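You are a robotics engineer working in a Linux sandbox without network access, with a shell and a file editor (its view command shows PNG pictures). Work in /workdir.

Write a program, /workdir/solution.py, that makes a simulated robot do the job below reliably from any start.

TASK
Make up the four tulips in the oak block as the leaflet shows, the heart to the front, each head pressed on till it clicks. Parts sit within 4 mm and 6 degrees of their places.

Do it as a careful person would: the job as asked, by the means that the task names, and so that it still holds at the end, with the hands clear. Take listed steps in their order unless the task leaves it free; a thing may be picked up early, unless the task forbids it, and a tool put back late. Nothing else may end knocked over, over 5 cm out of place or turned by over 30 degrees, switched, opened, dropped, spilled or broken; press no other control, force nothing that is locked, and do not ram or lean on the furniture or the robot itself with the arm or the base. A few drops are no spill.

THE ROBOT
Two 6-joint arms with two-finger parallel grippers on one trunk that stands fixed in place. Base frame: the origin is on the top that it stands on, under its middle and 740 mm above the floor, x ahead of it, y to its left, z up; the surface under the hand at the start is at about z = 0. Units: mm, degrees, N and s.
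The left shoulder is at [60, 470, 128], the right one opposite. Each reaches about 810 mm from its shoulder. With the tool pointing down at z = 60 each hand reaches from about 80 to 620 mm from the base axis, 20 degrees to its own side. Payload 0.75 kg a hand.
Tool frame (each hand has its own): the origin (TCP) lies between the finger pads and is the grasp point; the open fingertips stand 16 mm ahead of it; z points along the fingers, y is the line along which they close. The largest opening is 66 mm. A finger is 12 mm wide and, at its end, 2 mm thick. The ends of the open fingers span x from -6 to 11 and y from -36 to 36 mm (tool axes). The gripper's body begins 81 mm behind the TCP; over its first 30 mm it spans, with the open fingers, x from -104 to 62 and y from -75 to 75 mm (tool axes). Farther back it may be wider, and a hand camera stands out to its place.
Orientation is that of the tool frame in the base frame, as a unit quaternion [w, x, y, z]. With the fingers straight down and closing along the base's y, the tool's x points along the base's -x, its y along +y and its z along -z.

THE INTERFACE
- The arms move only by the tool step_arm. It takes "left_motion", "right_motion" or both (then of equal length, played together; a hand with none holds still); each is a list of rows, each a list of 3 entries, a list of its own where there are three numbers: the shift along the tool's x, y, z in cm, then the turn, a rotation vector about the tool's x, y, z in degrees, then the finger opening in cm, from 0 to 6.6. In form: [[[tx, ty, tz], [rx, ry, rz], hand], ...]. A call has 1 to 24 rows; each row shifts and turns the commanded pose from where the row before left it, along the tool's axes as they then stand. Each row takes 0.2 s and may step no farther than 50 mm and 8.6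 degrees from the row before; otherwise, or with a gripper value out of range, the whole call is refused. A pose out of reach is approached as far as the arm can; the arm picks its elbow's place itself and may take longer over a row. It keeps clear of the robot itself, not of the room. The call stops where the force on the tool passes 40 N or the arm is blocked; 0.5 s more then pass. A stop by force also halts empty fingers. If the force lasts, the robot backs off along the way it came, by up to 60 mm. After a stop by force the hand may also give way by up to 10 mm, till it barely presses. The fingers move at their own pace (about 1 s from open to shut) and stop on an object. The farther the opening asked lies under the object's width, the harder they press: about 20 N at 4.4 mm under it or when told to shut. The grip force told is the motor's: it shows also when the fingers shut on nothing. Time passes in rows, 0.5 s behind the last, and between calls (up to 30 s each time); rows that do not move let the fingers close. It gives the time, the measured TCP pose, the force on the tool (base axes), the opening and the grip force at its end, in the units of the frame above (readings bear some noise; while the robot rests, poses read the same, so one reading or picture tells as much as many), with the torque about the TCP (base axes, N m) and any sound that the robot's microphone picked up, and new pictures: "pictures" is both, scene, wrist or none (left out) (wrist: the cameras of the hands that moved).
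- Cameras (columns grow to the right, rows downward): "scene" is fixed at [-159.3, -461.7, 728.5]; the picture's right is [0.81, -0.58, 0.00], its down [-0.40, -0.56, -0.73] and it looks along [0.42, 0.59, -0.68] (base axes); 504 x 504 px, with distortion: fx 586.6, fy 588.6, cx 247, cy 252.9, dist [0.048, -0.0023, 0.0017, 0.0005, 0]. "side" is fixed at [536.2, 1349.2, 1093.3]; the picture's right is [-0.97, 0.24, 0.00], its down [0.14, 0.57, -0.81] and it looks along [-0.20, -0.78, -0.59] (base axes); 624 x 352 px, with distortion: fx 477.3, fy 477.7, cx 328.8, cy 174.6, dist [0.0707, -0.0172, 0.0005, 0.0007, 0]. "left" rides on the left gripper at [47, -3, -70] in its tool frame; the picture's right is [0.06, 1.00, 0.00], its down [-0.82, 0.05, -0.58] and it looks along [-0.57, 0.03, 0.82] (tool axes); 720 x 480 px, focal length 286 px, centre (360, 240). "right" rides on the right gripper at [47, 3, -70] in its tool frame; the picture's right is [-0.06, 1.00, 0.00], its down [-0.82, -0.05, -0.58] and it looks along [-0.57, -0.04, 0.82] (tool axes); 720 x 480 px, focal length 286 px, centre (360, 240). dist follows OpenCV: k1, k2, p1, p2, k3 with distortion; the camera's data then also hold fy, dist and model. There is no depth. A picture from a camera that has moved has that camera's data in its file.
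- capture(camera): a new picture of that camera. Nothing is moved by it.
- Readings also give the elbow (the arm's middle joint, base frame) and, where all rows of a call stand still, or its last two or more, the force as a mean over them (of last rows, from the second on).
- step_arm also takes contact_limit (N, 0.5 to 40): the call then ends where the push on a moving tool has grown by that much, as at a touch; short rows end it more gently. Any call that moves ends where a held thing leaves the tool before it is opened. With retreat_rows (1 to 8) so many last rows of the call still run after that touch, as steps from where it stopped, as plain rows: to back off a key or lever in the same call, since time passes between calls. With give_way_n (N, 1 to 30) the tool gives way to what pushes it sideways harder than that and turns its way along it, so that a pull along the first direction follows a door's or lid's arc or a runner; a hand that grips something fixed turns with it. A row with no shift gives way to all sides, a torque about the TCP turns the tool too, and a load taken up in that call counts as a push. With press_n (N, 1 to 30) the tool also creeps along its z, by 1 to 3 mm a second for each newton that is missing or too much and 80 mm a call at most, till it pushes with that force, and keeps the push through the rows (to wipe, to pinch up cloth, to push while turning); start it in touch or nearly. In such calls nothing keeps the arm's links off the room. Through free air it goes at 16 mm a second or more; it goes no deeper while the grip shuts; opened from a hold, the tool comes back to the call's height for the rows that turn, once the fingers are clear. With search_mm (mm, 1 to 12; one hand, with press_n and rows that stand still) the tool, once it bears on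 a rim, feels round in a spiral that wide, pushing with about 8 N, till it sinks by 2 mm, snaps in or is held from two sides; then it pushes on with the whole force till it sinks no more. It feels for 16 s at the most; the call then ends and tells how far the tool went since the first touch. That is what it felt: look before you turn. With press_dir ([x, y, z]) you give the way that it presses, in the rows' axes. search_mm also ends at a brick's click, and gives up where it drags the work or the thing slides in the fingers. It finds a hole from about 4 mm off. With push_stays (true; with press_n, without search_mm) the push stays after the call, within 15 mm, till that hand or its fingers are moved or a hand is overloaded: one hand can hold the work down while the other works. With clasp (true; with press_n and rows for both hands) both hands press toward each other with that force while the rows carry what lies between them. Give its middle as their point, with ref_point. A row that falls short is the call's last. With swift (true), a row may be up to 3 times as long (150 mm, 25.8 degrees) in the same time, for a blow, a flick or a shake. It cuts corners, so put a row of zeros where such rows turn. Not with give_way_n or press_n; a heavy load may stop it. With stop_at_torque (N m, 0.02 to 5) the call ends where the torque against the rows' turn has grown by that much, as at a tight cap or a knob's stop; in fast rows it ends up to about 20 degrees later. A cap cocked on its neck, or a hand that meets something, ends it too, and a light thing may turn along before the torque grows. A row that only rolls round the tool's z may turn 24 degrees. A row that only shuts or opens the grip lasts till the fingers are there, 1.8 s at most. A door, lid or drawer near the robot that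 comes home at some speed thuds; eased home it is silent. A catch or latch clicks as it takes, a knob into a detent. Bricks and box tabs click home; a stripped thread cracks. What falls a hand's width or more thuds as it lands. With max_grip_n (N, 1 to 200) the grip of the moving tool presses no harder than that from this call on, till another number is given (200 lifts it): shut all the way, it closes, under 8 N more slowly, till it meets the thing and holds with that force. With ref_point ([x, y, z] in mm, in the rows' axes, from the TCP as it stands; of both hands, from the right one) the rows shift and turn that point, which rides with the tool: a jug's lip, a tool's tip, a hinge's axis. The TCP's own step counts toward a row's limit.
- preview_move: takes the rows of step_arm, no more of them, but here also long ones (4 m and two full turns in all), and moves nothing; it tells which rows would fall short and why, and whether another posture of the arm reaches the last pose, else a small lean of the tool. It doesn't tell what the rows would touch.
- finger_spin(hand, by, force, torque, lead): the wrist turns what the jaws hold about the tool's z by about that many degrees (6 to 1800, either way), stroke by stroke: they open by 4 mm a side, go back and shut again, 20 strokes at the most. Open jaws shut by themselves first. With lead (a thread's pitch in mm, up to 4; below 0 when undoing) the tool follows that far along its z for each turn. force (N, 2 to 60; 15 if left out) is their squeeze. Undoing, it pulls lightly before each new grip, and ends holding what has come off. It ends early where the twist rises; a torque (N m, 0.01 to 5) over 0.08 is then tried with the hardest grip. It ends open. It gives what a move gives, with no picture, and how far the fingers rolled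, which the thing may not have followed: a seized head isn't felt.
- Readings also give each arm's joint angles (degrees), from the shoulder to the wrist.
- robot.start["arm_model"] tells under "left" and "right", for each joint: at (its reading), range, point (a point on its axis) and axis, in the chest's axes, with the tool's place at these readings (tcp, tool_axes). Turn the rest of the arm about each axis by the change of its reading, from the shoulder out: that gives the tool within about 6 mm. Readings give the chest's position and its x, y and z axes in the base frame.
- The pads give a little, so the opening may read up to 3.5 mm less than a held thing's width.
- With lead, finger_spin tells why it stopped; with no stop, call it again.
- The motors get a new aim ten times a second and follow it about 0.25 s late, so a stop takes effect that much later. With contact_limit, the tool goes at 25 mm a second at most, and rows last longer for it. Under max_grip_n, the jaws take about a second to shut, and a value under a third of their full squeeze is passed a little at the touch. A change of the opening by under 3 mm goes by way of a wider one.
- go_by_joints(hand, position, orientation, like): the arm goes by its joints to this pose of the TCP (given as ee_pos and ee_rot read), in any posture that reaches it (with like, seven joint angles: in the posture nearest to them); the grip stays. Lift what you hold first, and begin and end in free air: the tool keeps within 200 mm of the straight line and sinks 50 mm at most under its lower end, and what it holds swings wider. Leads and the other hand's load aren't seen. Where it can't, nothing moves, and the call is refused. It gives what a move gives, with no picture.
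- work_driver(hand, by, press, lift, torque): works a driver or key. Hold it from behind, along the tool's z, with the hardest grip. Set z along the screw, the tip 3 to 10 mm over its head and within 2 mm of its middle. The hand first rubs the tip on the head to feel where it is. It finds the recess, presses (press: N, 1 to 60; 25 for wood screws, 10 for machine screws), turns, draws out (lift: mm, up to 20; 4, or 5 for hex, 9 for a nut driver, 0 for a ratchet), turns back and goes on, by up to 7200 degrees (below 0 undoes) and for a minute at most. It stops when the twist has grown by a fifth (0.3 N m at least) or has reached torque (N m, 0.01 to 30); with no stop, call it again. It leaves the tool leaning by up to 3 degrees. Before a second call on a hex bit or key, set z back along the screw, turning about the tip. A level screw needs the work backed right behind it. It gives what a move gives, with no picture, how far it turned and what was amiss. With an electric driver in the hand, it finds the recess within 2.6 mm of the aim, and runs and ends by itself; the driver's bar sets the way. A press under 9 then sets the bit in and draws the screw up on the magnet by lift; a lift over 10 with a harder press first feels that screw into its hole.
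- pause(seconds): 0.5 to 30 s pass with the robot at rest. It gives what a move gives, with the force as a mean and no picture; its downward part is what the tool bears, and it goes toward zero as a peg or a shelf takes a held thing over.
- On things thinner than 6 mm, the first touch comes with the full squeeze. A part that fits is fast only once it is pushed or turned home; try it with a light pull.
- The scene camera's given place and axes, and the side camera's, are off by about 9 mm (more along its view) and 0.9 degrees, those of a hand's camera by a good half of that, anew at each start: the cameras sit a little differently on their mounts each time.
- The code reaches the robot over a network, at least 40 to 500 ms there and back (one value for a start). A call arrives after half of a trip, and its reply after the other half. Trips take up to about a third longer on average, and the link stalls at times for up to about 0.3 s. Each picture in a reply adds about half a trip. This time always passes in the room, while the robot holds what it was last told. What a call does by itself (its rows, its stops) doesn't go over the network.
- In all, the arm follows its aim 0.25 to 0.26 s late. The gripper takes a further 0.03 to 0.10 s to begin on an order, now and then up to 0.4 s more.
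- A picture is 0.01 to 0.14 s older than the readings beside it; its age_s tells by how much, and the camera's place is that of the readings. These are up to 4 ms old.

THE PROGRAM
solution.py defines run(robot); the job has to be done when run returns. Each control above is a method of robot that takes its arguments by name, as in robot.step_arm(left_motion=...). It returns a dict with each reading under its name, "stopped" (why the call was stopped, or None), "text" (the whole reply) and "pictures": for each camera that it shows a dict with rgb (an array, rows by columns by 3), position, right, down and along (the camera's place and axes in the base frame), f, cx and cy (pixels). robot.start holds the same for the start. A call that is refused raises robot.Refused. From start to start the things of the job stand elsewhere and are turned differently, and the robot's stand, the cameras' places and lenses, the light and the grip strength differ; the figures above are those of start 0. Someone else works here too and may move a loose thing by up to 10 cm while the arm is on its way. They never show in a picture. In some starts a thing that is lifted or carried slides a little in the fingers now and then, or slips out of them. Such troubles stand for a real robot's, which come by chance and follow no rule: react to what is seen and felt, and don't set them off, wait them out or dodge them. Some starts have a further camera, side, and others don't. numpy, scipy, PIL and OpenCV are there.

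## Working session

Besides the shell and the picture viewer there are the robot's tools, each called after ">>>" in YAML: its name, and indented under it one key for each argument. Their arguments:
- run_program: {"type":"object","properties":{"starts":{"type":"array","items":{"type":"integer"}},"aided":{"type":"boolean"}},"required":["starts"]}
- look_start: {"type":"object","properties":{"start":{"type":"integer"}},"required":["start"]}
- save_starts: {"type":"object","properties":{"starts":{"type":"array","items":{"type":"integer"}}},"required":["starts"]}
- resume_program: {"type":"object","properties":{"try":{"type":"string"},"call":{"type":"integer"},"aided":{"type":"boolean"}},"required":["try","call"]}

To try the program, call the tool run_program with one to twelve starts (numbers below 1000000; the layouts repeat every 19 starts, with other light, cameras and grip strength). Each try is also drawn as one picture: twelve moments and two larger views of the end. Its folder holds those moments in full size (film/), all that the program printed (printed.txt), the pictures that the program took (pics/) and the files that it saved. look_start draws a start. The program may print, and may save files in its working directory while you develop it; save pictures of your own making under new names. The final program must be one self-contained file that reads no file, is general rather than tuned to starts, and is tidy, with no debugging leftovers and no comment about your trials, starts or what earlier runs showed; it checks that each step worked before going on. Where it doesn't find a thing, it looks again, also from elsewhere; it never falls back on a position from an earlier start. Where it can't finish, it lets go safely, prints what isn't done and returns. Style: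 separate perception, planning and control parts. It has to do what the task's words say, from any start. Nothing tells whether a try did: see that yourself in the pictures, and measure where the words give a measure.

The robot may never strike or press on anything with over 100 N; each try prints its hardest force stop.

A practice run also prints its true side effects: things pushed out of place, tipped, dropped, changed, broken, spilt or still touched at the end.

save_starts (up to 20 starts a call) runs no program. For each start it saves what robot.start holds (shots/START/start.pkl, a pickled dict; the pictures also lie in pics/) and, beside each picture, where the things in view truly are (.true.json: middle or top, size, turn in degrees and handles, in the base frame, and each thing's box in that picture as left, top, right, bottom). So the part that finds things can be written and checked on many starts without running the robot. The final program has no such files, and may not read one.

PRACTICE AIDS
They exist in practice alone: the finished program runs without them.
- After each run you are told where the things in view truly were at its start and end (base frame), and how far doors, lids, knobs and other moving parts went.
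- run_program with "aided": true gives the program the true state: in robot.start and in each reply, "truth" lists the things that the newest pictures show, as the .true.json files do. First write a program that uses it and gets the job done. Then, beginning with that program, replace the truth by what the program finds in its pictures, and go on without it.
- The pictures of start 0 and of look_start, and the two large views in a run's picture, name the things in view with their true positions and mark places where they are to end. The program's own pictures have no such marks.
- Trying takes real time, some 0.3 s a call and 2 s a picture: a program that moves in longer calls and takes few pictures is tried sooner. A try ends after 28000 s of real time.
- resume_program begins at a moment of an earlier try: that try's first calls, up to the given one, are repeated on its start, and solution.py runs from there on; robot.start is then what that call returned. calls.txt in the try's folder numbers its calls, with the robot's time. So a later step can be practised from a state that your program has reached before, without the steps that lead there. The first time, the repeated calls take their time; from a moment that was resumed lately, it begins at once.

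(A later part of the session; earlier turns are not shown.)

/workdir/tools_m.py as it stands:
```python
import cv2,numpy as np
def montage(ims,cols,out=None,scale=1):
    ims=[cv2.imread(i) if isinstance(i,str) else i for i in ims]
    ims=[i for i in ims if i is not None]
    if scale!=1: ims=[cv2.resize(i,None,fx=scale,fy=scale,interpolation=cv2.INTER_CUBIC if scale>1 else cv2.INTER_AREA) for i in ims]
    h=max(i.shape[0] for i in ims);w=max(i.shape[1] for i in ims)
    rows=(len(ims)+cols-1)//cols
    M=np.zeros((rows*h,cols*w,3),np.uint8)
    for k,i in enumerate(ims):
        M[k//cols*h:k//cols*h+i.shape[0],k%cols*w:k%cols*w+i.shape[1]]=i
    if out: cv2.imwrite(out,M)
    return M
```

```bash
cd /workdir && for s in 12 5 0; do echo == $s; grep -E " (leaf [0-3] |truth leaf|swing|swung|collar|down|SETBACK)" runs/019_start$s/notes.txt | awk '{ if ($3=="leaf") print $1,"leaf",$4,"err",$5,"sup",$6,"dir",$7; else if ($3=="truth") print "      truth",$9,"tilt",$11,"z",$7; else if ($3=="swing") print "   swing",$4,$5,$6,$7,$8; else if ($3=="swung") print "    ",$0; else if ($3=="down") print $0}' | awk '{printf "%s%s", $0, ($2=="leaf"?"":"\n")}' | cut -c1-120; done | head -230
```

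```text
== 12
310 t896 down [   1.01    0.34 -120.33] [0.  0.9 1.7]
323 leaf 0 err -174.82 sup 0.82 dir -150.14      truth -150.00 tilt 4 z 85.00]
   swing -174.82 left 65.00 25.14 -33.14
     334 t969 swung [-0.9  -0.29 -0.06] -33.10 13.30 [0.6 0.5 0.5]
     339 t983 swung [ 0.4  -0.98  0.24] -33.08 13.40 [-0.1 -0.6  0.5]
     344 t998 swung [0.2  0.47 0.29] -32.89 13.40 [-0.2  2.   0.2]
357 leaf 0 err -3.87 sup 0.83 dir 39.20      truth 40.00 tilt 5 z 85.00]
   swing -3.87 left 65.00 -2.06 -5.94
     364 t1056 swung [0.89 0.28 0.57] -5.62 12.80 [-1.3 -1.8  0.6]
379 leaf 0 err 11.25 sup 0.90 dir 23.93      truth 25.00 tilt 5 z 85.00]
   swing 11.25 left 65.00 -9.63 1.63
     386 t1125 swung [0.3  0.13 1.27] 1.45 13.20 [-0.1  4.8  0. ]
400 leaf 0 err 1.55 sup 0.88 dir 33.54      truth 34.00 tilt 4 z 85.00]
432 t1265 down [ -0.04   0.14 -92.62] [0.8 2.5 1.1]
446 leaf 1 err -47.58 sup 0.73 dir -162.27      truth -162.00 tilt 4 z 85.00]
   swing -47.58 right 65.00 29.79 -17.79
     454 t1332 swung [0.11 1.19 3.34] -17.32 13.00 [ -2.6 -18.5   0.6]
467 leaf 1 err 1.62 sup 0.70 dir 148.43      truth 148.00 tilt 6 z 84.00]
514 t1488 down [   1.29   -0.17 -100.63] [1.7 3.7 1.3]
529 leaf 3 err -59.22 sup 0.71 dir 24.37      truth 25.00 tilt 5 z 84.00]
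   swing -59.22 right 48.00 151.61 92.39
     536 t1557 swung [ 0.87 -0.37  0.28] 92.27 14.20 [ 1.8  1.5 -0.6]
550 leaf 3 err 7.31 sup 0.85 dir -42.13      truth -43.00 tilt 4 z 85.00]
   swing 7.31 right 48.00 118.34 125.66
     557 t1626 swung [ 0.03 -0.2   0.39] 125.56 12.80 [ 1.5  1.5 -0.5]
571 leaf 3 err 0.89 sup 0.84 dir -35.73      truth -35.00 tilt 6 z 84.00]
601 t1751 down [   0.87   -1.02 -150.6 ] [-1.1 -1.   0. ]
617 leaf 2 err -1.49 sup 0.83 dir -148.30      truth -147.00 tilt 5 z 85.00]
827 leaf 0 err 2.10 sup 0.84 dir 33.23      truth 34.00 tilt 5 z 84.00]
   swing 2.10 left 60.00 -19.05 -16.95
     835 t2328 swung [ 0.66 -0.21 -0.21] -16.79 13.60 [-2.1  0.4 -0.1]
848 leaf 0 err 0.65 sup 0.87 dir 34.59      truth 35.00 tilt 3 z 85.00]
856 leaf 1 err 0.92 sup 0.89 dir 149.48      truth 149.00 tilt 6 z 84.00]
868 leaf 2 err -1.98 sup 0.84 dir -147.80      truth -147.00 tilt 6 z 84.00]
882 leaf 3 err 1.73 sup 0.86 dir -36.62      truth -37.00 tilt 6 z 84.00]
== 5
289 t801 down [   0.23    0.43 -120.66] [-0.7 -5.2  0.3]
302 leaf 0 err 9.76 sup 0.83 dir 24.38      truth 24.00 tilt 6 z 84.00]
   swing 9.76 left 48.00 225.12 234.88
     312 t866 swung [-0.13 -0.41 -0.58] -125.33 12.90 [-3.4  2.5  0.1]
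326 leaf 0 err 2.42 sup 0.83 dir 31.48      truth 32.00 tilt 5 z 84.00]
   swing 2.42 left 48.00 228.79 231.21
     333 t934 swung [ 0.24 -0.44 -0.69] -128.84 12.80 [ 2.3 -1.8 -0.5]
347 leaf 0 err 1.87 sup 0.78 dir 32.08      truth 33.00 tilt 5 z 84.00]
376 t1060 down [  0.85  -0.61 -76.82] [-1.4 -1.8 -3.6]
389 leaf 1 err -3.03 sup 0.59 dir 152.43      truth 151.00 tilt 5 z 85.00]
   swing -3.03 right 60.00 1.52 -1.52
     396 t1116 swung [0.69 0.86 0.82] -1.28 12.60 [-1.2 -2.7 -0.5]
407 leaf 1 err -7.98 sup 0.58 dir 157.23      truth 155.00 tilt 4 z 85.00]
   swing -7.98 right 65.00 7.99 0.01
     414 t1165 swung [0.61 0.24 1.72] 0.08 13.10 [-1.2 -3.3 -0.3]
425 leaf 1 err -4.37 sup 0.61 dir 153.75      truth 152.00 tilt 4 z 85.00]
   swing -4.37 right 65.00 6.18 1.82
     432 t1212 swung [0.55 0.25 1.37] 1.96 13.00 [ 0.  -1.9  1. ]
443 leaf 1 err 0.75 sup 0.63 dir 148.55      truth 147.00 tilt 5 z 85.00]
474 t1318 down [   1.25    0.17 -100.93] [0.4 3.8 0.5]
489 leaf 3 err -44.01 sup 0.72 dir 8.10      truth 8.00 tilt 6 z 84.00]
   swing -44.01 right 54.00 9.00 -13.00
     496 t1390 swung [1.14 0.07 1.49] -12.88 13.60 [-1.8 -4.4 -0.9]
     502 t1402 swung [0.43 0.25 3.26] -12.61 12.70 [-0.9  0.9  0.8]
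517 leaf 3 err -3.56 sup 0.79 dir -32.28      truth -34.00 tilt 6 z 84.00]
   swing -3.56 right 54.00 -0.22 -3.78
     525 t1473 swung [-0.67  0.09  0.  ] -3.72 12.30 [-1.7 -7.6 -1.5]
541 leaf 3 err -9.02 sup 0.81 dir -26.88      truth -28.00 tilt 5 z 84.00]
   swing -9.02 right 54.00 2.51 -6.51
     548 t1544 swung [0.08 1.13 0.46] -6.20 12.60 [-1.5 -4.3  0.1]
564 leaf 3 err -7.52 sup 0.80 dir -28.34      truth -30.00 tilt 5 z 84.00]
   swing -7.52 right 48.00 147.76 140.24
     573 t1622 swung [-0.91  0.26  0.04] 140.35 13.40 [ 3.8  1.6 -0.1]
585 leaf 3 err -1.61 sup 0.79 dir -34.34      truth -36.00 tilt 4 z 85.00]
613 t1738 down [   0.05    0.76 -129.96] [-2.1 -3.2  0.2]
626 leaf 2 err 7.61 sup 0.46 dir -158.34      truth -159.00 tilt 5 z 84.00]
   swing 7.61 right 60.00 2.19 9.81
     633 t1790 swung [-0.13  1.33 -0.46] 9.92 12.50 [1.  5.6 0.2]
644 leaf 2 err 0.17 sup 0.43 dir -150.93      truth -152.00 tilt 5 z 84.00]
938 leaf 0 err 0.83 sup 0.81 dir 33.12      truth 33.00 tilt 6 z 84.00]
948 leaf 1 err 0.07 sup 0.74 dir 149.08      truth 147.00 tilt 6 z 84.00]
958 leaf 2 err 0.18 sup 0.56 dir -150.74      truth -151.00 tilt 6 z 84.00]
969 leaf 3 err -2.92 sup 0.79 dir -32.85      truth -35.00 tilt 6 z 84.00]
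   swing -2.92 right 60.00 113.46 110.54
     977 t2667 swung [-0.31  1.03  0.14] 110.94 12.80 [ 0.1 -0.2 -0.9]
993 leaf 3 err 8.03 sup 0.79 dir -43.97      truth -47.00 tilt 5 z 84.00]
   swing 8.03 right 60.00 107.99 116.01
     1000 t2742 swung [-0.43  0.23  0.51] 116.03 12.90 [-7.4 -3.5 -0.6]
1015 leaf 3 err 4.45 sup 0.83 dir -40.41      truth -42.00 tilt 5 z 85.00]
   swing 4.45 right 60.00 109.77 114.23
     1024 t2815 swung [ 0.27 -0.24  0.37] 114.21 12.90 [-1.8 -0.2 -0.8]
1039 leaf 3 err 6.29 sup 0.81 dir -42.14      truth -45.00 tilt 5 z 84.00]
   swing 6.29 right 60.00 108.85 115.15
     1048 t2889 swung [-0.47 -0.2  -0.61] 115.15 12.90 [-1.6 -1.   0.3]
1063 leaf 3 err 5.09 sup 0.83 dir -40.96      truth -45.00 tilt 3 z 85.00]
   swing 5.09 right 60.00 109.46 114.54
     1070 t2959 swung [-1.27  0.79  1.47] 114.84 13.00 [-3.9 -2.8  0.5]
1085 leaf 3 err 6.95 sup 0.83 dir -42.90      truth -45.00 tilt 5 z 84.00]
   swing 6.95 right 60.00 108.52 115.48
     1093 t3030 swung [-0.5   0.5  -0.23] 115.52 13.00 [-5.2 -1.8  0.3]
1108 leaf 3 err 4.87 sup 0.81 dir -40.74      truth -44.00 tilt 4 z 85.00]
   swing 4.87 right 60.00 109.56 114.44
     1116 t3103 swung [-0.65  0.83  0.42] 114.68 12.60 [2.7 1.3 1.2]
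1131 leaf 3 err 5.06 sup 0.81 dir -40.96      truth -43.00 tilt 5 z 84.00]
   swing 5.06 right 60.00 109.47 114.53
     1140 t3176 swung [-0.23 -0.01  0.48] 114.45 12.70 [-1.8 -0.7 -0.2]
1155 leaf 3 err 6.05 sup 0.82 dir -41.92      truth -45.00 tilt 4 z 85.00]
   swing 6.05 right 60.00 108.98 115.02
     1163 t3249 swung [-1.15  0.17 -0.06] 114.97 12.70 [-5.  -2.  -0.2]
1178 leaf 3 err 5.31 sup 0.83 dir -41.22      truth -44.00 tilt 4 z 85.00]
   swing 5.31 right 60.00 109.34 114.66
     1186 t3321 swung [-1.23  0.78  0.83] 114.51 12.90 [-3.4 -1.7  0.1]
1201 leaf 3 err 6.29 sup 0.81 dir -42.19      truth -46.00 tilt 4 z 85.00]
   swing 6.29 right 60.00 108.85 115.15
     1208 t3392 swung [-1.16  0.4   0.65] 115.37 12.60 [-3.5 -2.3  0. ]
1223 leaf 3 err 5.42 sup 0.82 dir -41.26      truth -45.00 tilt 4 z 85.00]
   swing 5.42 right 60.00 109.29 114.71
     1231 t3465 swung [-1.11  0.74  0.43] 115.23 12.80 [-3.2 -2.5  0.1]
1246 leaf 3 err 5.67 sup 0.83 dir -41.56      truth -43.00 tilt 5 z 84.00]
   swing 5.67 right 60.00 109.16 114.84
     1253 t3536 swung [-0.26  0.51  0.64] 114.72 12.70 [-3.5 -1.5 -0.4]
1268 leaf 3 err 5.04 sup 0.81 dir -40.90      truth -45.00 tilt 4 z 85.00]
   swing 5.04 right 60.00 109.48 114.52
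     1277 t3610 swung [-0.83  0.48  0.04] 114.84 12.80 [-3.4 -1.6  0.3]
1292 leaf 3 err 6.03 sup 0.81 dir -41.87      truth -45.00 tilt 5 z 84.00]
   swing 6.03 right 60.00 108.99 115.01
     1300 t3682 swung [-0.54  0.73  0.6 ] 115.27 12.80 [-4.3 -2.3 -0.6]
1315 leaf 3 err 3.63 sup 0.83 dir -39.43      truth -43.00 tilt 4 z 85.00]
== 0
311 t992 down [  -0.72    1.52 -127.95] [-0.8  2.5 -1.4]
326 leaf 0 err 17.78 sup 0.79 dir 18.79      truth 19.00 tilt 3 z 85.00]
   swing 17.78 left 60.00 -8.89 8.89
     334 t1067 swung [ 0.58 -0.84  1.71] 8.60 12.70 [-0.7 -1.4 -1.1]
348 leaf 0 err 5.83 sup 0.84 dir 30.71      truth 31.00 tilt 6 z 84.00]
   swing 5.83 left 60.00 -2.92 2.92
     356 t1136 swung [-0.2  -0.54  0.23] 2.68 12.70 [ 0.5 -0.3  0.5]
369 leaf 0 err 10.78 sup 0.86 dir 25.77      truth 26.00 tilt 6 z 84.00]
   swing 10.78 left 60.00 -5.39 5.39
     377 t1205 swung [0.05 0.73 1.2 ] 5.49 12.90 [-1.1  6.   0.4]
391 leaf 0 err 7.08 sup 0.86 dir 29.46      truth 30.00 tilt 6 z 84.00]
   swing 7.08 left 60.00 -3.54 3.54
     399 t1274 swung [0.07 0.49 0.57] 3.43 12.80 [-0.2 -0.6 -1.1]
412 leaf 0 err 0.13 sup 0.86 dir 36.44      truth 37.00 tilt 6 z 84.00]
522 t1574 down [  1.22  -0.22 -49.69] [ 1.2  1.1 -2.8]
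535 leaf 1 err 130.28 sup 0.89 dir 21.08      truth 22.00 tilt 5 z 84.00]
   swing 130.28 left 65.00 -19.71 23.71
     543 t1639 swung [ 0.88 -0.11  2.59] 23.55 13.60 [-0.4 -0.9 -2. ]
     549 t1655 swung [0.75 0.14 2.51] 23.55 13.50 [-2.3  1.4 -1.2]
     554 t1668 swung [0.44 0.15 3.14] 23.48 13.30 [-1.1  2.3 -0.4]
566 leaf 1 err 13.60 sup 0.77 dir 137.95      truth 138.00 tilt 4 z 85.00]
   swing 13.60 left 65.00 -4.80 8.80
     573 t1728 swung [-0.01  0.82  1.2 ] 8.68 13.10 [-1.5  3.3 -1.3]
584 leaf 1 err -4.25 sup 0.70 dir 155.68      truth 155.00 tilt 5 z 84.00]
   swing -4.25 left 65.00 4.13 -0.13
     590 t1783 swung [-0.5  -0.76 -0.57] -0.11 12.60 [ 1.9 -4.8 -0.8]
602 leaf 1 err -2.09 sup 0.73 dir 153.62      truth 154.00 tilt 6 z 84.00]
642 t1929 down [   0.05    1.18 -102.47] [1.9 5.9 0.3]
655 leaf 3 err -38.37 sup 0.78 dir 4.82      truth 5.00 tilt 5 z 85.00]
   swing -38.37 right 65.00 33.19 -5.19
     661 t1998 swung [-0.77  0.51  0.8 ] -4.98 12.40 [-0.8 -3.6  1. ]
672 leaf 3 err -4.98 sup 0.81 dir -28.64      truth -29.00 tilt 6 z 84.00]
   swing -4.98 right 65.00 16.49 11.51
     680 t2056 swung [-0.79 -1.05  1.18] 11.50 13.40 [-1.2 -6.   0.9]
692 leaf 3 err -1.58 sup 0.78 dir -32.07      truth -33.00 tilt 5 z 84.00]
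```

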